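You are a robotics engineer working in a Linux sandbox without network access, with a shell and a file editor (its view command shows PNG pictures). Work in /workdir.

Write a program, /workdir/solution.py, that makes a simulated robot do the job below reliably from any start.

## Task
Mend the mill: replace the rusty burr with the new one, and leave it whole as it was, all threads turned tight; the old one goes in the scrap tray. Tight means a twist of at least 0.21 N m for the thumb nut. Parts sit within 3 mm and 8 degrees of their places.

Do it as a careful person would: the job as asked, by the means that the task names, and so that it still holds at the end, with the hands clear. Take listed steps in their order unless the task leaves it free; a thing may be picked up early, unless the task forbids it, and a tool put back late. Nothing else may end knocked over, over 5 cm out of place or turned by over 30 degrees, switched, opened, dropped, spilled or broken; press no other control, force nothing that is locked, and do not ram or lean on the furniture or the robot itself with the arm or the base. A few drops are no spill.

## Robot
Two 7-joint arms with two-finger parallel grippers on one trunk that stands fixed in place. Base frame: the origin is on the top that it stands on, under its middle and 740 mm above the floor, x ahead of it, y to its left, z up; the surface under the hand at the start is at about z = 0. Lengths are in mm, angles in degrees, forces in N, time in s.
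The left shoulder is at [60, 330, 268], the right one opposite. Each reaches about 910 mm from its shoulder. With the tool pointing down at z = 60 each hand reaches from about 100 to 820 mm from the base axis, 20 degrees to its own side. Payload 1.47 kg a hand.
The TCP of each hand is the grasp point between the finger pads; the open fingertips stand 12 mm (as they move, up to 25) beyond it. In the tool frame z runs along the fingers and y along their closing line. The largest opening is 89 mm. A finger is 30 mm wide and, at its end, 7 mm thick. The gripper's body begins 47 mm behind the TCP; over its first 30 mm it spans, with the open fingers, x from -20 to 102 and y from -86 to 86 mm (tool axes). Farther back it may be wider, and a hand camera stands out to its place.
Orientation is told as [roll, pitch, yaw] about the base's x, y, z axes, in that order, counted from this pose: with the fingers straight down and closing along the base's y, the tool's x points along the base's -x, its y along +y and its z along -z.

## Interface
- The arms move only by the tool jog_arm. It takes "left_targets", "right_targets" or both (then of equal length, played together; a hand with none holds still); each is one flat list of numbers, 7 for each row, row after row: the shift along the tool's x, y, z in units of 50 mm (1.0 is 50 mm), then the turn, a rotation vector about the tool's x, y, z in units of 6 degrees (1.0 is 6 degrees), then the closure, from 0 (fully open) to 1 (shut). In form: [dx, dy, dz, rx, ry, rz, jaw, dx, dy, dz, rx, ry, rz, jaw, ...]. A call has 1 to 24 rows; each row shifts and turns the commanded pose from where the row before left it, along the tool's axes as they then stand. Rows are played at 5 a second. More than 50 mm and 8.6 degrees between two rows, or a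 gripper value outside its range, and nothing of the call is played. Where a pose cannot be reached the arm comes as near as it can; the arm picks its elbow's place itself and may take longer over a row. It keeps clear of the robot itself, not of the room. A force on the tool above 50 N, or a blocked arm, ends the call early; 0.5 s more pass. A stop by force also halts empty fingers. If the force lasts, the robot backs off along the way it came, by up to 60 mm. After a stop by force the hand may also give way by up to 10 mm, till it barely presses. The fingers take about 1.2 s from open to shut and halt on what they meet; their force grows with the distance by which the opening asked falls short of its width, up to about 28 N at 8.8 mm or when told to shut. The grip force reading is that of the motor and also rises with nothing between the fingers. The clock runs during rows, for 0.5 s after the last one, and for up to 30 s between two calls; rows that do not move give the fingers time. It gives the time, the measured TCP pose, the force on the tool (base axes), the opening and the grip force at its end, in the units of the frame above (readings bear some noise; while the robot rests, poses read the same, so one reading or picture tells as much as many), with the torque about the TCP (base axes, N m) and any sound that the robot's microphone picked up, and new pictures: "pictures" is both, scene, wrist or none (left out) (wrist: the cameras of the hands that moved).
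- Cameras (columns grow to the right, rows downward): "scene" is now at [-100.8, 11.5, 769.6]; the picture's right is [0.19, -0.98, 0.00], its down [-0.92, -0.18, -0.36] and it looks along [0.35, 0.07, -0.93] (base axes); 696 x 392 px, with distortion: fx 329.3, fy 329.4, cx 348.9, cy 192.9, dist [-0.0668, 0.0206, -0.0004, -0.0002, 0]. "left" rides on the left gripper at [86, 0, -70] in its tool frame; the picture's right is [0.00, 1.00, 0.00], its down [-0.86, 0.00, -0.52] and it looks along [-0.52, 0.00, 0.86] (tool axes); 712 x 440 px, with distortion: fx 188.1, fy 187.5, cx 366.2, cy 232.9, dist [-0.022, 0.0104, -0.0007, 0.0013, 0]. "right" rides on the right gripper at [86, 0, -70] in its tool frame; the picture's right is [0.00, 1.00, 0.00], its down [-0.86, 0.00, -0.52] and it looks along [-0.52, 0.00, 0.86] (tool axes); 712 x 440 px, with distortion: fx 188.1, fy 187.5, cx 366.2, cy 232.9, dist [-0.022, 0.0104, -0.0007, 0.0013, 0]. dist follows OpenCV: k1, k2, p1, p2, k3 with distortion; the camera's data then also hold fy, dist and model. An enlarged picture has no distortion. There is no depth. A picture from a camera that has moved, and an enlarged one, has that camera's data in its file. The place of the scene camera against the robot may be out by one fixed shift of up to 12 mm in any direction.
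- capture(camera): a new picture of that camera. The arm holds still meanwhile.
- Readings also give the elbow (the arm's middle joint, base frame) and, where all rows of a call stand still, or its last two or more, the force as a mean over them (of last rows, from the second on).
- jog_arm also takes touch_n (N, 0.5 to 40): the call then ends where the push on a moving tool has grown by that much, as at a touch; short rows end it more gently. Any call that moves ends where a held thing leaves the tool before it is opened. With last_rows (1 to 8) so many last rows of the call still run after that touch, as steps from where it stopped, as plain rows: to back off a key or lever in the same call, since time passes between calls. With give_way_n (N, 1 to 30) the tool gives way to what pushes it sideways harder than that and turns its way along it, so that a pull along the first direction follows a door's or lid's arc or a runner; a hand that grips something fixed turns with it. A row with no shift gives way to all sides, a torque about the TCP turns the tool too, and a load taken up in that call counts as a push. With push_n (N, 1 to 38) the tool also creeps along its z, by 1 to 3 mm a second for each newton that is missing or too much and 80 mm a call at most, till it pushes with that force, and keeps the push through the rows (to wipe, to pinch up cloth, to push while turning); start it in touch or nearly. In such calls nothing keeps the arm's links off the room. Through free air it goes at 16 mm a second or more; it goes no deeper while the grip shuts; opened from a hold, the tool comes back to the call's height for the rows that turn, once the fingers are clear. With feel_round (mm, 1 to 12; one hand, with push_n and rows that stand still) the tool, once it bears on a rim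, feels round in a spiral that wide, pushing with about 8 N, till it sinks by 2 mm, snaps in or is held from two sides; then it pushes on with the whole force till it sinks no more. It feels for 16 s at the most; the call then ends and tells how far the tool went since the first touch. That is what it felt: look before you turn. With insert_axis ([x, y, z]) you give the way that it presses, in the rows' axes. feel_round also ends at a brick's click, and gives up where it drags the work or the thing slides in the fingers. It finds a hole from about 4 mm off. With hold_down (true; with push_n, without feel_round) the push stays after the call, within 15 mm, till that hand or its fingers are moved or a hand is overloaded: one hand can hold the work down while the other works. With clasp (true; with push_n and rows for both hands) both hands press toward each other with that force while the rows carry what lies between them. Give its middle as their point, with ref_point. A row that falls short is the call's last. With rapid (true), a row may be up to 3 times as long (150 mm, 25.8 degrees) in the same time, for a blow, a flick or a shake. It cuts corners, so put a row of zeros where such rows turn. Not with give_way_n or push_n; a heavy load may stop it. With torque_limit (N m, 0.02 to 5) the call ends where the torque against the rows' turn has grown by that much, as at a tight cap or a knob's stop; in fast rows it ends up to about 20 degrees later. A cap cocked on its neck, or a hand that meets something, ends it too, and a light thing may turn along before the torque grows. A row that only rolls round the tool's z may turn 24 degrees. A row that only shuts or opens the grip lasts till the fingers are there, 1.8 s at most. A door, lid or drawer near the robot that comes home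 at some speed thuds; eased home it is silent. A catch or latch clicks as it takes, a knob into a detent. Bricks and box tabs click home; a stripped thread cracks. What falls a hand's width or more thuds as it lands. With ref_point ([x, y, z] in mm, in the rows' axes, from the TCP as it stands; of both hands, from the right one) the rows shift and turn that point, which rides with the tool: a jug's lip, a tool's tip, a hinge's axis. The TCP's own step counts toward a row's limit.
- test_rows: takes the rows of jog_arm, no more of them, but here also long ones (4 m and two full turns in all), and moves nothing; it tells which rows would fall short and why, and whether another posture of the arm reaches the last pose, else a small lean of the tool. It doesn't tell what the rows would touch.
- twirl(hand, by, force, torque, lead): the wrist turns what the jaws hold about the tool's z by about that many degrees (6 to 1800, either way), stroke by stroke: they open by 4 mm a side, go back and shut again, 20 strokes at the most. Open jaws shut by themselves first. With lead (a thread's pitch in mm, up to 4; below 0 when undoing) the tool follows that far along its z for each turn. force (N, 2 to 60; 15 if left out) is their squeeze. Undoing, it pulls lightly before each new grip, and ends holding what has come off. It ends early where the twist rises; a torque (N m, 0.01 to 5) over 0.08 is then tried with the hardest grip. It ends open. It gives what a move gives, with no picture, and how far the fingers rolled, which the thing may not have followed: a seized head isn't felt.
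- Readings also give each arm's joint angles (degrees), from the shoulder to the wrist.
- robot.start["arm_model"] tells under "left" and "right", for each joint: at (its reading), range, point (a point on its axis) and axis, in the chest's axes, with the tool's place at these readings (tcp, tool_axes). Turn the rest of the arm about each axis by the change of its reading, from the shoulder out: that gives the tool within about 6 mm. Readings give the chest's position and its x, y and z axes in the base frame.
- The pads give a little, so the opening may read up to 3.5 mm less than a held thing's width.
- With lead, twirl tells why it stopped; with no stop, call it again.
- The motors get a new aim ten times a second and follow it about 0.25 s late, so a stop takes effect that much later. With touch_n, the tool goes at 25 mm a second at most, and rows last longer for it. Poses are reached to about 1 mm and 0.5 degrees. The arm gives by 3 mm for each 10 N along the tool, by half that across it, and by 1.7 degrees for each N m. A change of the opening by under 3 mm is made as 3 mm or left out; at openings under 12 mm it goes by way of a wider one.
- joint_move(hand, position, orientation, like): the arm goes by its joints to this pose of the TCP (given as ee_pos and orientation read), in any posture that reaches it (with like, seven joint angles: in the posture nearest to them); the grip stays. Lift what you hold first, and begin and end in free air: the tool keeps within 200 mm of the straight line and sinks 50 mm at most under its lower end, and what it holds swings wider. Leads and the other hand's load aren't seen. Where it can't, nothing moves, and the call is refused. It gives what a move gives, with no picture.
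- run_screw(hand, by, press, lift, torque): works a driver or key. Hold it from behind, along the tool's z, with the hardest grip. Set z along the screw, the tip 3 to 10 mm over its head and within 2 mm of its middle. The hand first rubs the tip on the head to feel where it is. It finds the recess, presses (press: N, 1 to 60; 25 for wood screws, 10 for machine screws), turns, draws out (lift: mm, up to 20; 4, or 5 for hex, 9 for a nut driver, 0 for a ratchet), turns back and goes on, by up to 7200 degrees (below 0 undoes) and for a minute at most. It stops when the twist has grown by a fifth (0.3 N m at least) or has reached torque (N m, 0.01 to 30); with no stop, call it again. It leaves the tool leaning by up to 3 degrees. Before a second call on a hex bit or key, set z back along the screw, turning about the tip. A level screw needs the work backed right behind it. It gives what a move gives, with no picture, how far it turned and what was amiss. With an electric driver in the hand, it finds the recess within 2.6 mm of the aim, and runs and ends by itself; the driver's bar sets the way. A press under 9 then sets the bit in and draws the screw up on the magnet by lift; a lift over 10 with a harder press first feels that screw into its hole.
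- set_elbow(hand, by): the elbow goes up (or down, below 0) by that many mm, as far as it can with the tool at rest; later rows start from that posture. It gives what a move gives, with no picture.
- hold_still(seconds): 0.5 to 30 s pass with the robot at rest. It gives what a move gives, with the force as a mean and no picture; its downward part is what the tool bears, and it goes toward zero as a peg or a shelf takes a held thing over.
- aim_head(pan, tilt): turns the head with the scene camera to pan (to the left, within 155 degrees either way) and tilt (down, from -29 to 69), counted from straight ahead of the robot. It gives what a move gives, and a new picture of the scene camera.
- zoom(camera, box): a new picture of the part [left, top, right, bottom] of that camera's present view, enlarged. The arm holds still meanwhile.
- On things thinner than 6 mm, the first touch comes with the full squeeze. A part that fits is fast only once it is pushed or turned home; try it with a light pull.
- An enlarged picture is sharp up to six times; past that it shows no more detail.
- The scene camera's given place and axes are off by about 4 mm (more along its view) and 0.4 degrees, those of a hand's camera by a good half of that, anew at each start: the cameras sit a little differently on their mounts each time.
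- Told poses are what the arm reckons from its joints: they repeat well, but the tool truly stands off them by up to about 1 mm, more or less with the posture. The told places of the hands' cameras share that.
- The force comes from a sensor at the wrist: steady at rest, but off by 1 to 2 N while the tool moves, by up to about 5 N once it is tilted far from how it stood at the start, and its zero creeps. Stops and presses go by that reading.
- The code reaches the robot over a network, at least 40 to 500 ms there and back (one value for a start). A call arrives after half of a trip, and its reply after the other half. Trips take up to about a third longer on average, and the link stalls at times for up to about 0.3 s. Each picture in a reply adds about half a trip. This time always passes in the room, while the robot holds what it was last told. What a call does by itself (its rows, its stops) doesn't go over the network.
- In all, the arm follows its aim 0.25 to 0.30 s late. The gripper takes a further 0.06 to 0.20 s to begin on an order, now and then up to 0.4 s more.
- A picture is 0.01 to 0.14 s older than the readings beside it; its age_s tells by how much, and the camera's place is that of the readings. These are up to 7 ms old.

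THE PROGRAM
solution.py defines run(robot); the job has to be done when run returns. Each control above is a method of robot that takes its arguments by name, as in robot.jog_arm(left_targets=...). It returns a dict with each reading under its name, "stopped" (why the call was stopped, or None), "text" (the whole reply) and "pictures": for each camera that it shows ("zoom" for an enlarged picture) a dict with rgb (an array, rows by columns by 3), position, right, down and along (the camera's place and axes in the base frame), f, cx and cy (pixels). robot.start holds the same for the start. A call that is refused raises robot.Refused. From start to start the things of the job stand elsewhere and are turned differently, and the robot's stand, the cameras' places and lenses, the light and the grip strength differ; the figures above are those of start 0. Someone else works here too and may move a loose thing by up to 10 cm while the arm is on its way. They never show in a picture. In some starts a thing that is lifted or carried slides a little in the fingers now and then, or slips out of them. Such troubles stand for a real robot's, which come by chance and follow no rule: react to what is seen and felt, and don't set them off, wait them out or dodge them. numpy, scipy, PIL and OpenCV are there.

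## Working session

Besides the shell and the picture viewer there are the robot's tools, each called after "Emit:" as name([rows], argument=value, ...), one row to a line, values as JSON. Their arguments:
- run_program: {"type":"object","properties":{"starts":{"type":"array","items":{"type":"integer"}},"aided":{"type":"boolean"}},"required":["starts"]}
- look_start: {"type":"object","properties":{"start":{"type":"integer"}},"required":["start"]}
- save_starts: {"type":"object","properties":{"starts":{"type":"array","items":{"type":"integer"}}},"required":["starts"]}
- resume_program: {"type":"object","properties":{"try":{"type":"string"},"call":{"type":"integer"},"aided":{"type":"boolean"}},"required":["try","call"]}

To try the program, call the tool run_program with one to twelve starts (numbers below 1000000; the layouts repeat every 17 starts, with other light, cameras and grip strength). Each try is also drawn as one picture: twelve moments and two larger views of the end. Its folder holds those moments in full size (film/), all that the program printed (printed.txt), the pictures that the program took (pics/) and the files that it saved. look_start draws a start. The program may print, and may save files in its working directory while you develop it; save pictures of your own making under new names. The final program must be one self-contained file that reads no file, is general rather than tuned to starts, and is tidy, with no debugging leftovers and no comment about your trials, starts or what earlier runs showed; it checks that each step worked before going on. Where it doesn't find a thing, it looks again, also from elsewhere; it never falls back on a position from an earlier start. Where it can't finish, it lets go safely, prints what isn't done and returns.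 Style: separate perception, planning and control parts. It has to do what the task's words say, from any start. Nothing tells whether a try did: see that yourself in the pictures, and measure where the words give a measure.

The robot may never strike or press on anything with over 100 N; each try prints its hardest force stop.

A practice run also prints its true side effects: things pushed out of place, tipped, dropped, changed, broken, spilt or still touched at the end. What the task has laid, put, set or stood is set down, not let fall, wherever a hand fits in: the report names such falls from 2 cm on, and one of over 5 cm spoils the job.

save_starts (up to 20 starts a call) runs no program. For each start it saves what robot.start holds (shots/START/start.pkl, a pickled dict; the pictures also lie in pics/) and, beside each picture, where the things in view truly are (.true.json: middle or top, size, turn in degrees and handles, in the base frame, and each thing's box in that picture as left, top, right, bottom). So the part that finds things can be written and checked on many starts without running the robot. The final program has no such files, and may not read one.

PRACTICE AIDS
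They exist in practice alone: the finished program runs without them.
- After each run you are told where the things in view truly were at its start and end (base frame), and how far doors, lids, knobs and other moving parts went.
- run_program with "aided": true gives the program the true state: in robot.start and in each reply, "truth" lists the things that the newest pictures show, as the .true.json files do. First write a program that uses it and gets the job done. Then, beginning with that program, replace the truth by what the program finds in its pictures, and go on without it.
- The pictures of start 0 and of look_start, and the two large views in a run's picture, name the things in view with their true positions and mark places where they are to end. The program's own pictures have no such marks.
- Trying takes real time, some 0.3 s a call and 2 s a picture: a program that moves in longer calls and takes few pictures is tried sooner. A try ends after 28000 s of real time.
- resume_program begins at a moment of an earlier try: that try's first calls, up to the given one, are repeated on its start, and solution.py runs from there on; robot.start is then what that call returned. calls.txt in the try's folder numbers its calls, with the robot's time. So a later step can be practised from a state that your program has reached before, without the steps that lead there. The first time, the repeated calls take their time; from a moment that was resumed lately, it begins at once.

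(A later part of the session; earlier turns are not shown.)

```bash
cd /workdir; cat src/a_head.py src/b_drawing.py
```

```text
"""Mends the hand mill: takes it apart, scraps the rusty burr, fits the new one and rebuilds the mill.

Lengths are in mm, angles in degrees, forces in N and torques in N m. The file has five parts: the
drawing of the mill, perception, planning, control, and the job that uses them.
"""
from collections import Counter
from copy import copy
from dataclasses import dataclass, field, replace
from functools import cache, cached_property, partial

import cv2
import numpy as np
from scipy import ndimage
from scipy.optimize import differential_evolution, least_squares
from scipy.sparse import coo_matrix, csgraph
from scipy.spatial import cKDTree
from scipy.spatial.transform import Rotation

HANDS = ("left", "right")
FINGERS_DOWN = np.diag([-1.0, 1.0, -1.0])


class Setback(Exception):
    """A step did not work out; it may be tried again after a fresh look."""


def wrap(angle, period=360.0):
    return (angle + period / 2) % period - period / 2


def unit(angle):
    return np.array([np.cos(np.radians(angle)), np.sin(np.radians(angle))])


def bearing(vector):
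    return float(np.degrees(np.arctan2(vector[1], vector[0])))


def distance(a, b):
    return float(np.linalg.norm(np.asarray(a)[:2] - np.asarray(b)[:2]))


def at_height(places, z):
    places = np.asarray(places, float)[..., :2]
    return np.concatenate([places, np.full((*places.shape[:-1], 1), z, float)], axis=-1)


def turned(yaw, pitch=0.0, roll=0.0):
    return Rotation.from_euler("xyz", [roll, pitch, yaw], degrees=True).as_matrix()


def tool_axes(yaw, pitch=0.0):
    """The tool's axes at a yaw; a pitch raises the side of the hand that carries the camera."""
    return turned(yaw, pitch) @ FINGERS_DOWN


# ----------------------------------------------------------------------------------------------------
# The drawing of the mill. Each part has its origin at its foot, on the spindle's axis, with x along
# the crank. An outline has one row per edge point: place, tangent, and the outward normal of the wall
# that has to face the camera for the point to show (zeros where it shows from all round).
# ----------------------------------------------------------------------------------------------------

def arc(radius, z, start=0.0, end=360.0, foot=False):
    count = int(np.clip(np.radians(end - start) * radius / 0.8, 2, 100))
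    out = unit(start + (np.arange(count) + 0.5) * (end - start) / count).T
    flat = np.zeros((count, 1))
    return np.hstack([radius * out, flat + z, -out[:, 1:], out[:, :1], flat, out * foot, flat])


def edge(a, b, z, out=(0.0, 0.0)):
    a, b = np.array(a, float), np.array(b, float)
    length = np.linalg.norm(b - a)
    count = int(np.clip(length / 0.9, 2, 36))
    shares = (np.arange(count) + 0.5) / count
    return np.array([[*(a + s * (b - a)), z, *((b - a) / length), 0, *out, 0] for s in shares])


def wall(a, b, low, high):
    """The silhouette of a wall that faces right on the way from a to b: its foot from the front, else its top."""
    out = unit(bearing(np.subtract(b, a)) - 90)
    return np.vstack([edge(a, b, low, out), edge(a, b, high, -out)])


def block(half, low, high):
    corners = [half * np.sqrt(2) * unit(45 + 90 * k) for k in range(5)]
    return np.vstack([wall(a, b, low, high) for a, b in zip(corners, corners[1:])])


def bar(start, end, half, low, high):
    return np.vstack([wall((start, -half), (end, -half), low, high), wall((end, half), (start, half), low, high)])


def rectangle(x, y, z, corner=10):
    return np.vstack([edge((corner - x, side * y), (x - corner, side * y), z) for side in (-1, 1)]
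                     + [edge((side * x, corner - y), (side * x, y - corner), z) for side in (-1, 1)])


def teeth(z, foot=False):
    rows = []
    for a in range(0, 360, 30):
        rows += [arc(19.0, z, a - 14, a - 1, foot), arc(17.2, z, a + 3.5, a + 11.5, foot)]
        if not foot:
            rows += [edge(19.0 * unit(a), 17.2 * unit(a + 3), z), edge(17.2 * unit(a + 12), 19.0 * unit(a + 15), z)]
    return np.vstack(rows)


def raised(outline, z):
    return outline + np.array([0, 0, z, 0, 0, 0, 0, 0, 0])


@dataclass(frozen=True, eq=False)
class Kind:
    name: str
    colour: str         # of the top face
    seat: float         # height of the foot in the whole mill
    top: float          # height of the top face at the bore
    width: float        # between the fingers
    tips: float         # height of the fingertips in the grip
    period: float       # turn after which the part looks the same; 0 for a round one
    discs: tuple        # (x, radius, height) of upright discs that cover it
    face: tuple         # radius and height of a ring on its top face, whose colour tells it from others
    outline: np.ndarray


BORE, MOUTH = 5.5, 6.45     # radii of the bore, and of its chamfer under the collar and the bush
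BURR_OUTLINE = np.vstack([arc(11.0, 40), arc(BORE, 40)])
HOPPER_RIM = np.vstack([arc(49.95, 44), arc(46.85, 44)])
CRANK_ARM = bar(16, 74, 6.8, 1, 4.9)

NUT = Kind("thumb nut", "brass", 110, 16, 28.4, 5, 0, ((0, 14.5, 16),), (9, 16),
           np.vstack([arc(14.4, 16), arc(3.2, 16), arc(14.4, 5, foot=True)]))
CRANK = Kind("crank", "black", 101, 9, 22, 2, 360, ((0, 16, 9), (26, 10, 9), (44, 10, 9), (62, 10, 9), (88, 14, 41)),
             (8, 9), np.vstack([block(11, 0, 9), CRANK_ARM]))
COLLAR = Kind("notched collar", "black", 91, 10, 38, 2, 30, ((0, 19, 10),), (11, 10),
              np.vstack([arc(BORE, 10), teeth(10), teeth(0, foot=True)]))
HOPPER = Kind("hopper", "brass", 44, 47, 22, 38, 180, ((0, 50, 47),), (48.4, 44),
              np.vstack([HOPPER_RIM, arc(BORE, 47), bar(14, 44, 7.3, 39.6, 42.5), bar(-44, -14, 7.3, 39.6, 42.5)]))
BUSH = Kind("bush", "brass", 66, 15, 18.8, 2, 0, ((0, 9.4, 15),), (7.5, 15),
            np.vstack([arc(9.4, 15), arc(BORE, 15), arc(9.4, 0, foot=True)]))
OLD_BURR = Kind("rusty burr", "rust", 26, 40, 22, 29, 0, ((0, 25.5, 40),), (8.2, 40), BURR_OUTLINE)
NEW_BURR = Kind("new burr", "steel", 26, 40, 22, 29, 0, ((0, 25.5, 40),), (8.2, 40), BURR_OUTLINE)


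def drum(*rings, x=0.0):
    """The corners of a convex solid of revolution, from its rings' radii and heights."""
    return np.vstack([at_height(radius * unit(np.arange(0, 360, 20)).T + (x, 0), z) for radius, z in rings])


def ball(radius):
    return drum(*(radius * unit(angle) for angle in range(-75, 76, 30)))


def box(xs, ys, zs):
    return np.array([(x, y, z) for x in xs for y in ys for z in zs], float)


class Lie:
    """A way in which a part may lie after a fall.

    The origin is on the table under the part's middle (the crank's: under its knob). On its side, its top points along -x.
    The holds are where the fingers grip it, closing along y and, if they can, along x: x, y and the width between them.
    A part that is adrift leans on something in no known way. It counts as a ball, and may hang so much lower than that.
    """

    def __init__(self, solids, axes, period, holds, adrift=0):
        solids = [solid @ axes.T for solid in solids]
        corners = np.vstack(solids)
        origin = (corners[:, 0].min() + corners[:, 0].max()) / 2, solids[0][:, 1].mean(), corners[:, 2].min()
        self.solids, self.period, self.holds = [solid - origin for solid in solids], period, holds
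        self.tipped, self.adrift = axes[2, 2] < 0.5, adrift
        self.radius = np.linalg.norm((corners - origin)[:, :2], axis=1).max()
        self.discs = ((0, self.radius + adrift, np.ptp(corners[:, 2])),)


ON_ITS_SIDE, UPSIDE_DOWN, PROPPED_UP = turned(0, -90), turned(0, 180), turned(0)
NUT_SOLIDS = [drum((14.4, 5), (14.4, 16)), drum((7.5, 0), (7.5, 5))]
COLLAR_SOLIDS = [drum((18.5, 0), (18.5, 10))]
BUSH_SOLIDS = [drum((9.4, 0), (9.4, 15))]
HOPPER_SOLID = drum((26, 0), (31, 5), (50, 44))
BURR_SOLIDS = [drum((24.5, 0), (11, 20)), drum((11, 20), (11, 40))]
CRANK_SOLIDS = [drum((7.5, 15), (12, 24), (12, 35), (6, 41), x=88), drum((6, 5), (7.5, 15), x=88),
                box((11, 97), (-6.8, 6.8), (0.5, 5)), box((-11, 11), (-11, 11), (0, 9))]
OVERTURNED = {NUT: Lie(NUT_SOLIDS, UPSIDE_DOWN, 0, [(-1, 0, 28.4), (0, 0, 28.4)]),
              COLLAR: Lie(COLLAR_SOLIDS, UPSIDE_DOWN, 0, [(1, 0, 38), (0, 0, 38)]),
              HOPPER: Lie([HOPPER_SOLID], UPSIDE_DOWN, 0, [(-6, 0, 70), (0, 0, 70)], adrift=45),
              BUSH: Lie(BUSH_SOLIDS, UPSIDE_DOWN, 0, [(-6, 0, 18.8), (0, 0, 18.8)])}
LIES = {NUT: [Lie(NUT_SOLIDS, ON_ITS_SIDE, 360, [(-9, 0, 28.4), (0, 0, 16)]), OVERTURNED[NUT]],
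        CRANK: [Lie(CRANK_SOLIDS, turned(0, -82) @ turned(90 * side), 360, [(-9, 0, 24), (17, -40 * side, 5.5)])
                for side in (-1, 1)],
        COLLAR: [Lie(COLLAR_SOLIDS, ON_ITS_SIDE, 180, [(-11, 0, 38), (0, 0, 10)]),
                 Lie(COLLAR_SOLIDS, PROPPED_UP, 0, [(0, 0, 38), (0, 0, 38)])],
        BUSH: [Lie(BUSH_SOLIDS, ON_ITS_SIDE, 180, [(-9, 0, 18.8), (0, 0, 15)])],
        **dict.fromkeys((OLD_BURR, NEW_BURR), [Lie(BURR_SOLIDS, turned(0, -110), 360, [(-24, 0, 22)])])}
ADRIFT = {kind: Lie([ball(radius)], PROPPED_UP, 0, [(0, 0, width)] * 2, adrift=hang) for kind, radius, width, hang in (
    (NUT, 13, 31, 12), (CRANK, 12, 26, 85), (COLLAR, 16, 38, 12), (BUSH, 10, 23, 10), (OLD_BURR, 21, 54, 20), (NEW_BURR, 21, 54, 20))}
ADRIFT[HOPPER] = Lie([ball(10)], PROPPED_UP, 180, [(0, 0, 34)], adrift=80)      # held by its wall
OVERTURNED_NUT_OUTLINE = np.vstack([arc(14.4, 11), arc(7.5, 16), arc(4, 16), arc(14.4, 0, foot=True)])

MILL_OUTLINE = np.vstack([raised(HOPPER_RIM, HOPPER.seat), raised(arc(14.4, 16), NUT.seat)])
MILL_RADIUS = 62        # foot and spout
STUD_TOP = 123
THREAD_PITCH = 1.0
THREAD_TURNS = 6
TRAY_SIZE, TRAY_FLOOR, TRAY_HEIGHT = (130, 100), 4, 26
TRAY_OUTLINE = rectangle(65, 50, TRAY_HEIGHT)
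TRAY_RIM = rectangle(63, 48, TRAY_HEIGHT)
```

```bash
cd /workdir; cat src/c_perception.py
```

```text
# ----------------------------------------------------------------------------------------------------
# Perception
# ----------------------------------------------------------------------------------------------------

class Grid:
    """Square cells in a level plane; the first index runs along x."""

    def __init__(self, low, high, step):
        self.low, self.step = np.asarray(low, float), step
        self.shape = tuple(int(n) + 1 for n in (np.asarray(high) - self.low) / step)

    def place(self, cell):
        return self.low + self.step * np.asarray(cell, float)

    def points(self, z):
        return at_height(self.place(np.moveaxis(np.indices(self.shape), 0, -1)), z)

    def disc(self, radius):
        return cv2.getStructuringElement(cv2.MORPH_ELLIPSE, (2 * round(radius / self.step) + 1,) * 2)

    def lookup(self, values, places):
        cells = np.rint((np.asarray(places)[..., :2] - self.low) / self.step).astype(int)
        cells = np.clip(cells, 0, np.array(self.shape) - 1)
        return values[cells[..., 0], cells[..., 1]]


TABLE = Grid((-150, -750), (850, 750), 5)
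WORK_AREA = Grid((20, -560), (600, 560), 20)


class Camera:
    def __init__(self, picture):
        self.eye = np.array(picture["position"], float)
        self.axes = np.array([picture[key] for key in ("right", "down", "along")], float)
        self.focal = np.array([picture["f"], picture.get("fy") or picture["f"]], float)
        self.centre = np.array([picture["cx"], picture["cy"]], float)
        self.dist = picture.get("dist")
        self.size = np.array(np.shape(picture["rgb"])[1::-1])

    def project(self, points):
        local = (np.asarray(points, float) - self.eye) @ self.axes.T
        flat = np.clip(local[..., :2] / np.maximum(local[..., 2:], 1e-3), -4, 4)
        if self.dist is not None:
            k1, k2, p1, p2, k3 = self.dist
            x, y = flat[..., 0], flat[..., 1]
            r2 = x * x + y * y
            gain = 1 + r2 * (k1 + r2 * (k2 + r2 * k3))
            flat = np.stack([x * gain + 2 * p1 * x * y + p2 * (r2 + 2 * x * x),
                             y * gain + 2 * p2 * x * y + p1 * (r2 + 2 * y * y)], -1)
        return flat * self.focal + self.centre

    def shows(self, pixels, border=4):
        return np.all((pixels > border) & (pixels < self.size - 1 - border), axis=-1)

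    def pixels_per_mm(self, point):
        return float(self.focal[0] / max((np.asarray(point) - self.eye) @ self.axes[2], 1.0))

    def extent(self):
        """The middle and half-sides of the part of the work area that is in view."""
        points = WORK_AREA.points(0).reshape(-1, 3)
        points = points[self.shows(self.project(points))]
        low, high = (points.min(0), points.max(0)) if len(points) else (np.zeros(3), np.zeros(3))
        return (low + high) / 2, (high - low)[:2] / 2 + WORK_AREA.step

    def box_round(self, point, radius):
        """The part of the picture, in its own proportions, that shows a ball round a point."""
        half = self.size * np.clip(radius * self.pixels_per_mm(point) / self.size[1], 1 / 12, 0.5)
        middle = np.clip(self.project(point), half, self.size - half)
        return [int(round(v)) for v in (*(middle - half), *(middle + half))]


class View(Camera):
    """A picture with the camera that took it."""

    def __init__(self, picture):
        super().__init__(picture)
        self.rgb = np.asarray(picture["rgb"], np.float32)[..., :3]

    def sample(self, image, pixels):
        pixels = np.asarray(pixels, np.float32)
        return cv2.remap(image, pixels, None, cv2.INTER_LINEAR, borderMode=cv2.BORDER_REPLICATE)

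    def colours(self, points):
        """Brightness, warmth (red over blue) and redness (red over green) at these points, as logarithms."""
        pixels = self.project(points)
        rgb = self.sample(cv2.GaussianBlur(self.rgb, (0, 0), 1.0), pixels if pixels.ndim == 3 else pixels[None])
        r, g, b = np.moveaxis(np.log(rgb + 4), -1, 0)
        return np.stack([g, r - b, r - g], -1).reshape(np.shape(points)), self.shows(pixels)

    @cached_property
    def table_colour(self):
        """The commonest colour of the work area, which is that of the bare table under this light."""
        colours, shown = self.colours(Grid((90, -450), (420, 450), 6).points(0))
        if shown.sum() < 50:
            colours, shown = self.colours(Grid(self.eye[:2] - 300, self.eye[:2] + 300, 6).points(0))
        colours = colours[shown]
        beige = (colours[:, 0] > np.log(60)) & (colours[:, 1] > 0.12) & (colours[:, 1] < 0.8) & (colours[:, 2] > -0.08)
        return np.median(colours[beige] if beige.any() else colours, axis=0)

    def has(self, name, points):
        """Tells which of these points show in a colour."""
        colours, shown = self.colours(points)
        return colour_matches(name, colours - self.table_colour) & shown

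    def share_in(self, name, points):
        return float(self.has(name, points).mean())

    def likeness(self, shades, grid, z):
        """Grades from 0 to 1 how much a grid's cells show one of some shades, and not the table or a shadow on it."""
        colours, shown = self.colours(grid.points(z))
        bare = shown & colour_matches("table", colours - self.table_colour)
        table = np.median(colours[bare], axis=0) if bare.any() else self.table_colour
        light, warmth, redness = np.moveaxis(colours - table, -1, 0)
        tests = {"brass": [(warmth - redness - 0.15) / 0.2],
                 "black": [(-light - 0.9) / 0.7, (0.45 - warmth) / 0.2, (redness + 0.26) / 0.08],
                 "steel": [(-redness - 0.01) / 0.03, -light / 0.2, (light + 1.2) / 0.3, (redness + 0.28) / 0.08],
                 "fluted": [patterned(light, grid), (light + 1.5) / 0.3, (0.2 - np.abs(redness + 0.04)) / 0.06, (0.35 - warmth) / 0.1],
                 "rust": [(redness - 0.08) / 0.1, (0.6 - redness) / 0.1, (redness - warmth + 0.35) / 0.12],
                 "wood": [(redness - 0.08) / 0.1, (0.85 - redness) / 0.1, (redness - warmth + 0.55) / 0.12]}
        return (np.max([np.min(tests[shade], axis=0) for shade in shades], axis=0).clip(0, 1) * shown).astype(np.float32)

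    def without(self, discs):
        """The same picture with the things that these upright discs cover painted over in the table's colour."""
        view = copy(self)
        light, warmth, redness = view.table_colour
        view.rgb = self.rgb.copy()
        for x, y, radius, top in discs:
            corners = self.project(drum((radius + 2, 0), (radius + 2, min(top, 0.75 * self.eye[2]))) + (x, y, 0))
            cv2.fillConvexPoly(view.rgb, cv2.convexHull(corners.astype(np.int32)),
                               (np.exp(light + np.array([redness, 0, redness - warmth])) - 4).tolist())
        return view


def patterned(light, grid):
    """Grades how densely the cells are surrounded by edges. Thus a steel burr shows, though it mirrors the table."""
    blur = partial(ndimage.gaussian_filter, sigma=1.5 / grid.step)
    return cv2.erode(cv2.dilate(blur(np.abs(light - blur(light))) / 0.01 - 1, grid.disc(6)), grid.disc(8.5))


def colour_matches(name, colour):
    """Tells whether a colour, counted from that of the table, is the one named."""
    light, warmth, redness = np.moveaxis(colour, -1, 0)
    return {"table": (light > -0.75) & (np.abs(warmth - 0.03) < 0.15) & (np.abs(redness - 0.25 * warmth) < 0.045),
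            "brass": (light > -1.3) & (warmth > 0.1) & (redness < 0.45),
            "black": (light < -0.6) & (warmth < 0.25) & (redness < 0.2),
            "steel": (light > -0.9) & (warmth < -0.08) & (redness < 0.06),
            "rust": (light < -0.2) & (redness > 0.1),
            "red": (redness > 0.28) & (warmth - redness < 0.12)}[name]


@dataclass
class Sighting:
    foot: np.ndarray
    yaw: float
    pitch: float = 0.0
    support: float = 0.0    # how much of the outline or silhouette the picture bears out
    lie: Lie = None         # how it lies, if it has fallen over

    def place(self, outline):
        """The outline's points, tangents and wall normals in the base frame."""
        axes = turned(self.yaw, self.pitch)
        return outline[:, :3] @ axes.T + self.foot, outline[:, 3:6] @ axes.T, outline[:, 6:] @ axes.T


def better(*sightings):
    return max(filter(None, sightings), key=lambda sighting: sighting.support, default=None)


def facing(view, points, walls):
    return np.sum((view.eye - points) * walls, axis=1) >= 0


def edge_directions(view, image, grid, z):
    """The edges in a level plane, as the cosine and sine of twice their normal's angle, faded where weak."""
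    pixels = view.project(grid.points(z))
    plane = view.sample(image, pixels)
    dx, dy = (cv2.Sobel(plane, cv2.CV_32F, *order, scale=1 / 8) for order in ((0, 1), (1, 0)))
    weight = view.shows(pixels) / ((dx * dx + dy * dy).sum(-1) + 0.002)
    return [(part.sum(-1) * weight).astype(np.float32) for part in (dx * dx - dy * dy, 2 * dx * dy)]


class Scan:
    """Slides a template over a level plane within a span of a point, and keeps the best score and yaw for each place."""

    def __init__(self, centre, span, radius, step):
        self.z, self.border = centre[2], int(radius / step) + 2
        margin = self.border * step
        self.grid = Grid(centre[:2] - span - margin, centre[:2] + span + margin, step)
        self.template = Grid(centre[:2] - margin, centre[:2] + margin + step / 2, step)
        self.scores, self.yaws = np.full(self.grid.shape, -1.0), np.zeros(self.grid.shape)

    def add(self, yaw, layers):
        scores = sum(cv2.filter2D(plane, -1, template, borderType=cv2.BORDER_CONSTANT) for plane, template in layers)
        self.yaws[scores > self.scores] = yaw
        self.scores = np.maximum(self.scores, scores)

    def peaks(self, count):
        inner = self.scores[self.border:-self.border, self.border:-self.border]
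        cells = np.argwhere((inner == ndimage.maximum_filter(inner, 7)) & (inner > 0.2)) + self.border
        cells = sorted(map(tuple, cells), key=lambda cell: -self.scores[cell])[:count]
        return [Sighting(at_height(self.grid.place(cell), self.z), self.yaws[cell], support=self.scores[cell]) for cell in cells]


def likely_places(view, outline, centre, span, yaws, step, count):
    """The places within a span of a point, at its height, where an outline matches the picture best."""
    scan = Scan(centre, span, np.linalg.norm(outline[:, :2], axis=1).max(), step)
    image = cv2.GaussianBlur(np.log(view.rgb + 15), (0, 0), max(0.6, 0.6 * step * view.pixels_per_mm(centre)))
    planes = {z: edge_directions(view, image, scan.grid, centre[2] + z) for z in np.unique(outline[:, 2])}
    for yaw in yaws:
        points, tangents, walls = Sighting(np.zeros(3), yaw).place(outline)
        shown = facing(view, points + centre, walls)
        cells = np.rint(points[:, :2] / step).astype(int) + scan.border
        twice_normal = (tangents[:, 1] ** 2 - tangents[:, 0] ** 2, -2 * tangents[:, 0] * tangents[:, 1])
        layers = []
        for z, plane in planes.items():
            used = shown & (outline[:, 2] == z)
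            for directions, wanted in zip(plane, twice_normal):
                template = np.zeros(scan.template.shape, np.float32)
                np.add.at(template, tuple(cells[used].T), wanted[used] / shown.sum())
                layers.append((directions, template))
        scan.add(yaw, layers)
    return scan.peaks(count)


def nearest_edges(view, points, tangents, reach):
    """Looks across an outline for the strongest edge within reach (in pixels) of each of its points."""
    pixels = view.project(points)
    along = view.project(points + 0.1 * tangents) - pixels
    along /= np.linalg.norm(along, axis=1, keepdims=True) + 1e-9
    across = along[:, ::-1] * [-1, 1]
    steps = np.arange(-reach - 2, reach + 2.1, 0.5)
    line = pixels[:, None] + steps[:, None] * across[:, None]
    profile = np.mean([view.sample(view.rgb, line + k * along[:, None]) for k in (-1.5, -0.5, 0.5, 1.5)], axis=0)
    slope = 2 * np.linalg.norm(ndimage.gaussian_filter1d(profile, 1.8, axis=1, order=1), axis=2)
    contrast = slope / (profile.mean(2) + 25)
    pick = 4 + np.argmax((contrast * np.exp(-0.5 * (steps / reach) ** 2))[:, 4:-4], axis=1)
    rows = np.arange(len(points))
    pick += np.argmax([slope[rows, pick + k] for k in range(-3, 4)], axis=0) - 3
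    before, peak, after = (slope[rows, pick + k] for k in (-1, 0, 1))
    offset = steps[pick] + 0.25 * (before - after) / np.minimum(before - 2 * peak + after, -1e-6)
    found = (peak >= before) & (peak >= after) & (contrast[rows, pick] > 0.035) & view.shows(pixels)
    return pixels + np.where(found, offset, 0)[:, None] * across, across, found


def fit_outline(view, outline, guess, free="xy", reach=2.0):
    """Moves an outline onto the edges in a picture. Free are those named of x, y, z, turn (t) and pitch (p)."""
    scale = view.pixels_per_mm(guess.foot + outline[:, :3].mean(0))
    state = np.array([*guess.foot, guess.yaw, guess.pitch], float)
    chosen = [i for i, name in enumerate("xyztp") if name in free]

    def sighting(values):
        full = state.copy()
        full[chosen] = values
        return Sighting(full[:3], *full[3:])

    result = guess
    for window in (reach, reach, reach / 2, 0.6, 0.6):
        points, tangents, walls = result.place(outline)
        shown = facing(view, points, walls)
        edges, across, found = nearest_edges(view, points, tangents, max(window * scale, 2.0))
        found &= shown
        if found.sum() < 12:
            return Sighting(guess.foot, guess.yaw, guess.pitch)

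        def misses(values):
            return np.sum((view.project(sighting(values).place(outline)[0]) - edges) * across, axis=1)[found]

        fit = least_squares(misses, state[chosen], loss="cauchy", f_scale=max(window * scale / 4, 0.4))
        state[chosen] = fit.x
        result = sighting(fit.x)
    result.support = float(np.sum(np.abs(fit.fun) < max(0.35 * scale, 0.6)) / shown.sum())
    return result


def has_colour(view, kind, sighting):
    """Checks the top face all round the bore."""
    return view.share_in(kind.colour, sighting.place(arc(*kind.face))[0]) > 0.45


def is_overturned(view, kind, sighting):
    """The nut has nearly the same outline either way up."""
    return kind is NUT and fit_outline(view, OVERTURNED_NUT_OUTLINE, sighting, reach=3.0).support > sighting.support


def shows_mouth(view, kind, sighting):
    """Tells, from near by, that the wide end of the bore is on top."""
    narrow, wide = (better(Sighting(None, 0), *likely_places(view, arc(radius, kind.top), sighting.foot, 2, [0], 0.2, count=1))
                    for radius in (BORE, MOUTH))
    return wide.support > narrow.support


def find_part(view, kind, centre, span, yaw=None):
    """Finds a part that stands upright within a span of a point, at that point's height."""
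    step = 1.2 if kind in (CRANK, HOPPER) else 0.7
    if not kind.period:
        yaws = [0.0]
    elif yaw is None or kind is COLLAR:
        yaws = np.arange(0, kind.period, 8 if kind is HOPPER else 5)
    else:
        yaws = yaw + np.arange(-6, 7, 3)
    guesses = likely_places(view, kind.outline, centre, span, yaws, step, count=6)
    fits = [fit_outline(view, kind.outline, guess, "xyt" if kind.period else "xy") for guess in guesses]
    enough = 0.47 if kind is COLLAR else 0.55       # the collar's near teeth are black on black
    return better(*(fit for fit in fits if fit.support > enough and np.all(np.abs(fit.foot - centre)[:2] < np.add(span, 1))
                    and has_colour(view, kind, fit) and not is_overturned(view, kind, fit)))


def silhouette(view, solids, foot, axes, grid, z):
    """The cells of a grid at a height that lie in line with some convex solids."""
    mask = np.zeros(grid.shape, np.uint8)
    for solid in solids:
        rays = solid @ axes.T + foot - view.eye
        places = view.eye[:2] + rays[:, :2] * (z - view.eye[2]) / rays[:, 2:]
        sixteenths = np.rint(16 * (places - grid.low) / grid.step)[:, ::-1].astype(np.int32)
        cv2.fillConvexPoly(mask, cv2.convexHull(sixteenths), 1, shift=4)
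    return mask.astype(np.float32)


def covered_places(views, shades, lie, centre, span, yaws, step, count):
    """The places within a span of a point where a fallen part's silhouette is filled with its colours, and not its fringe."""
    scan, z = Scan(centre, span, lie.radius + 20, step), centre[2] + 12
    fringe = scan.grid.disc(8 if lie.adrift else 3)
    likenesses = [view.likeness(shades, scan.grid, z) / len(views) for view in views]
    for yaw in yaws:
        insides = [silhouette(view, lie.solids, centre, turned(yaw), scan.template, z) for view in views]
        fringes = [cv2.dilate(inside, fringe) - inside for inside in insides]
        scan.add(yaw, zip(likenesses, (a / a.sum() - b / b.sum() for a, b in zip(insides, fringes))))
    return [replace(peak, lie=lie) for peak in scan.peaks(count)]


def find_fallen(view, kind, centre, span):
    """Finds all places within a span of a point where a part seems to lie as it fell."""
    found, shades = [], [kind.colour] + ["wood"] * (kind is CRANK)
    for lie in LIES.get(kind, ()):
        yaws, turns = (np.arange(0, lie.period, 6), np.arange(-10, 11, 2)) if lie.period else ([0], np.zeros(1))
        for guess in covered_places([view], shades, lie, centre, span, yaws, 1.2 + 0.6 * (kind is CRANK), count=4):
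            found += covered_places([view], shades, lie, guess.foot, 5, guess.yaw + turns, 0.6, count=1)
    return [fit for fit in found if fit.support > 0.55 and lies_in_the_open(view, fit)]


def lies_in_the_open(view, sighting):
    """Tells whether the table or the tray shows round a fallen part."""
    ring = sighting.place(arc(sighting.lie.radius + 10, 0))[0]
    return view.share_in("table", ring) + view.share_in("red", ring) > 0.3


def find_tilted_hopper(views, centre, span):
    """Fits the hopper's silhouette in any pose to pictures from several sides.

    It is to be gripped across its foot if that is on top; else at a high place of its wall, off the bridge.
    """
    grid, z = Grid(centre[:2] - span - 120, centre[:2] + span + 120, 3), HOPPER.top
    evidence = [view.likeness(["brass"], grid, z) - 0.7 * view.has("table", grid.points(z)) for view in views]

    def pose(x, y, lowest, yaw, tilt):
        axes = turned(yaw, tilt)
        return np.array([x, y, lowest - (HOPPER_SOLID @ axes[2]).min()]), axes

    def insides(values):
        return np.array([silhouette(view, [HOPPER_SOLID], *pose(*values), grid, z) for view in views])

    fits = [differential_evolution(lambda values: -np.vdot(insides(values), evidence), seed=0, tol=0.003, polish=False,
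                                   bounds=[*np.add.outer(centre[:2], (-span, span)), (0, 70), (yaw, yaw + 110), (tilt, tilt + 90)])
            for yaw in range(0, 360, 90) for tilt in (0, 90)]
    fit = min(fits, key=lambda fit: fit.fun)
    (foot, axes), support = pose(*fit.x), -fit.fun / insides(fit.x).sum()
    note("hopper", foot, fit.x[2:], -fit.fun / insides(fit.x).sum(), [round(f.fun) for f in fits], sum(f.nfev for f in fits))
    if axes[2, 2] < 0:
        return Sighting(foot - (0, 0, 14), 0, support=support, lie=OVERTURNED[HOPPER])

    def merit(angle):
        inside = np.vstack([arc(radius, 43, angle - 25, angle + 25)[:, :3] for radius in (32, 40)]) @ axes.T + foot
        return 50 * axes[2, :2] @ unit(angle) - 60 * np.mean([view.share_in("black", inside) for view in views])

    angle = max(range(0, 360, 10), key=merit)
    place, normal = foot + axes @ at_height(43 * unit(angle), 33), axes @ at_height(0.92 * unit(angle), -0.38)
    return Sighting(place - (0, 0, 11), bearing(normal) + 90, support=support, lie=ADRIFT[HOPPER])


def find_adrift(views, kind, centre, span):
    """Finds the places, at any height, where pictures from several sides all show a patch of a part's colour and size."""
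    if kind is HOPPER:
        return [fit for fit in [find_tilted_hopper(views, centre, span)] if fit.support > 0.35]
    shades = [{CRANK: "wood", NEW_BURR: "fluted"}.get(kind, kind.colour)]
    return [fit for z in range(-6, STUD_TOP, 4)
            for fit in covered_places(views, shades, ADRIFT[kind], at_height(centre, z), span, [0], 1.5, count=2)
            if fit.support > 0.46]


def find_on_spindle(view, kind, axis, yaw, heights):
    """Measures how high a part sits on the spindle and how it is turned, from guesses at these heights."""
    free, pitch = {CRANK: ("ztp", 8)}.get(kind, ("zt" if kind.period else "z", 0))
    fits = [fit_outline(view, kind.outline, Sighting(at_height(axis, z), yaw + turn, pitch), free)
            for z in heights for turn in ((-8, 0, 8) if kind.period else (0,))]
    return better(*(fit for fit in fits if fit.support > 0.4 and has_colour(view, kind, fit)))


def find_mill(view, centre, span):
    """Finds the whole mill by the hopper's rim and the nut. Its height is left free, as the camera's may be off."""
    guesses = likely_places(view, MILL_OUTLINE, at_height(centre, 0), span, [0.0], 1.2, count=5)
    fits = [fit_outline(view, MILL_OUTLINE, guess, "xyz") for guess in guesses]
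    return better(*(fit for fit in fits if fit.support > 0.45 and abs(fit.foot[2]) < 40
                    and has_colour(view, NUT, Sighting(fit.foot + (0, 0, NUT.seat), 0))))


def find_tray(view, centre, span):
    """Finds the tray by its red rim."""
    guesses = likely_places(view, TRAY_OUTLINE, at_height(centre, 0), span, np.arange(0, 180, 3), 1.6, count=6)
    return better(*(replace(fit_outline(view, TRAY_OUTLINE, guess, "xyt", 3.0), support=guess.support) for guess in guesses
                    if guess.support > 0.5 and view.share_in("red", guess.place(TRAY_RIM)[0]) > 0.5))


def bridge_heading(view, foot, guess):
    """Measures which way the hopper's black bridge lies across its brass bowl; None where that is not plain."""
    headings = guess + np.arange(-25, 25.1, 0.5)
    along = np.concatenate([np.arange(-45, -19), np.arange(20, 46)])
    warmth = []
    for half in (5.8, 8.8):
        local = np.array([(x, side * half, 42) for x in along for side in (-1, 1)])
        warmth.append(view.colours(np.array([foot + local @ turned(heading).T for heading in headings]))[0][..., 1])
    contrast = ndimage.gaussian_filter1d(np.clip(warmth[1] - warmth[0], -0.5, 0.5).mean(1), 2)
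    note("bridge", contrast.max())
    return float(headings[np.argmax(contrast)]) if contrast.max() > 0.12 else None


def seated_heading(view, kind, foot, guess):
    if kind is HOPPER:
        return bridge_heading(view, foot, guess)
    found = find_on_spindle(view, kind, foot, guess, [foot[2]])
    return found and found.yaw


def crank_heading(views, axis, guess=None):
    """Measures which way the crank points on the mill. Its black arm and wooden knob give the first guess."""
    hub = at_height(axis, CRANK.seat)
    if guess is None:
        votes = np.zeros(100)
        for view in views:
            for name, radius, z in (("black", 58, 4), ("black", 68, 4), ("rust", 90, 30), ("rust", 90, 36)):
                votes += view.has(name, hub + at_height(radius * unit(3.6 * np.arange(100)).T, z))
        guess = 3.6 * np.argmax(ndimage.uniform_filter1d(votes, 3, mode="wrap"))
    headings = []
    for view in views:
        fits = [fit_outline(view, CRANK_ARM, Sighting(hub, guess + turn), "t") for turn in np.arange(-9, 10, 3)]
        best = max(fits, key=lambda fit: fit.support)
        if best.support > 0.35:
            headings.append(best.yaw)
    return float(np.median(headings)) if headings else None


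def calibrate(places, tool_frames):
    """Solves for the spindle's place and the camera's shift on its mount, from where it was seen at several yaws."""
    system = np.vstack([np.hstack([np.eye(3)[:, :2], -axes]) for axes in tool_frames] + [0.02 * np.eye(5)[2:]])
    seen = np.hstack([*places, np.zeros(3)])
    solution = np.linalg.lstsq(system, seen, rcond=None)[0]
    return at_height(solution, 0), solution[2:], float(np.abs(system @ solution - seen).max())


@cache
def bare_table(view):
    """The cells of the table that a picture shows to be bare."""
    bare = ndimage.binary_opening(view.has("table", TABLE.points(0)), np.ones((3, 3)))
    labels, _ = ndimage.label(bare)
    return bare & (np.bincount(labels.ravel())[labels] > 500)


def signed_distance(inside):
    """How far each cell of the table lies inside a region; below zero outside of it."""
    return TABLE.step * (ndimage.distance_transform_edt(inside) - ndimage.distance_transform_edt(~inside))


def inland(view):
    """How far each cell lies inside the table's edge."""
    bare = bare_table(view)
    top = np.zeros(TABLE.shape, np.uint8)
    if bare.any():
        cv2.fillConvexPoly(top, cv2.convexHull(np.argwhere(bare)[:, ::-1].astype(np.int32)), 1)
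    return signed_distance(top > 0)
```

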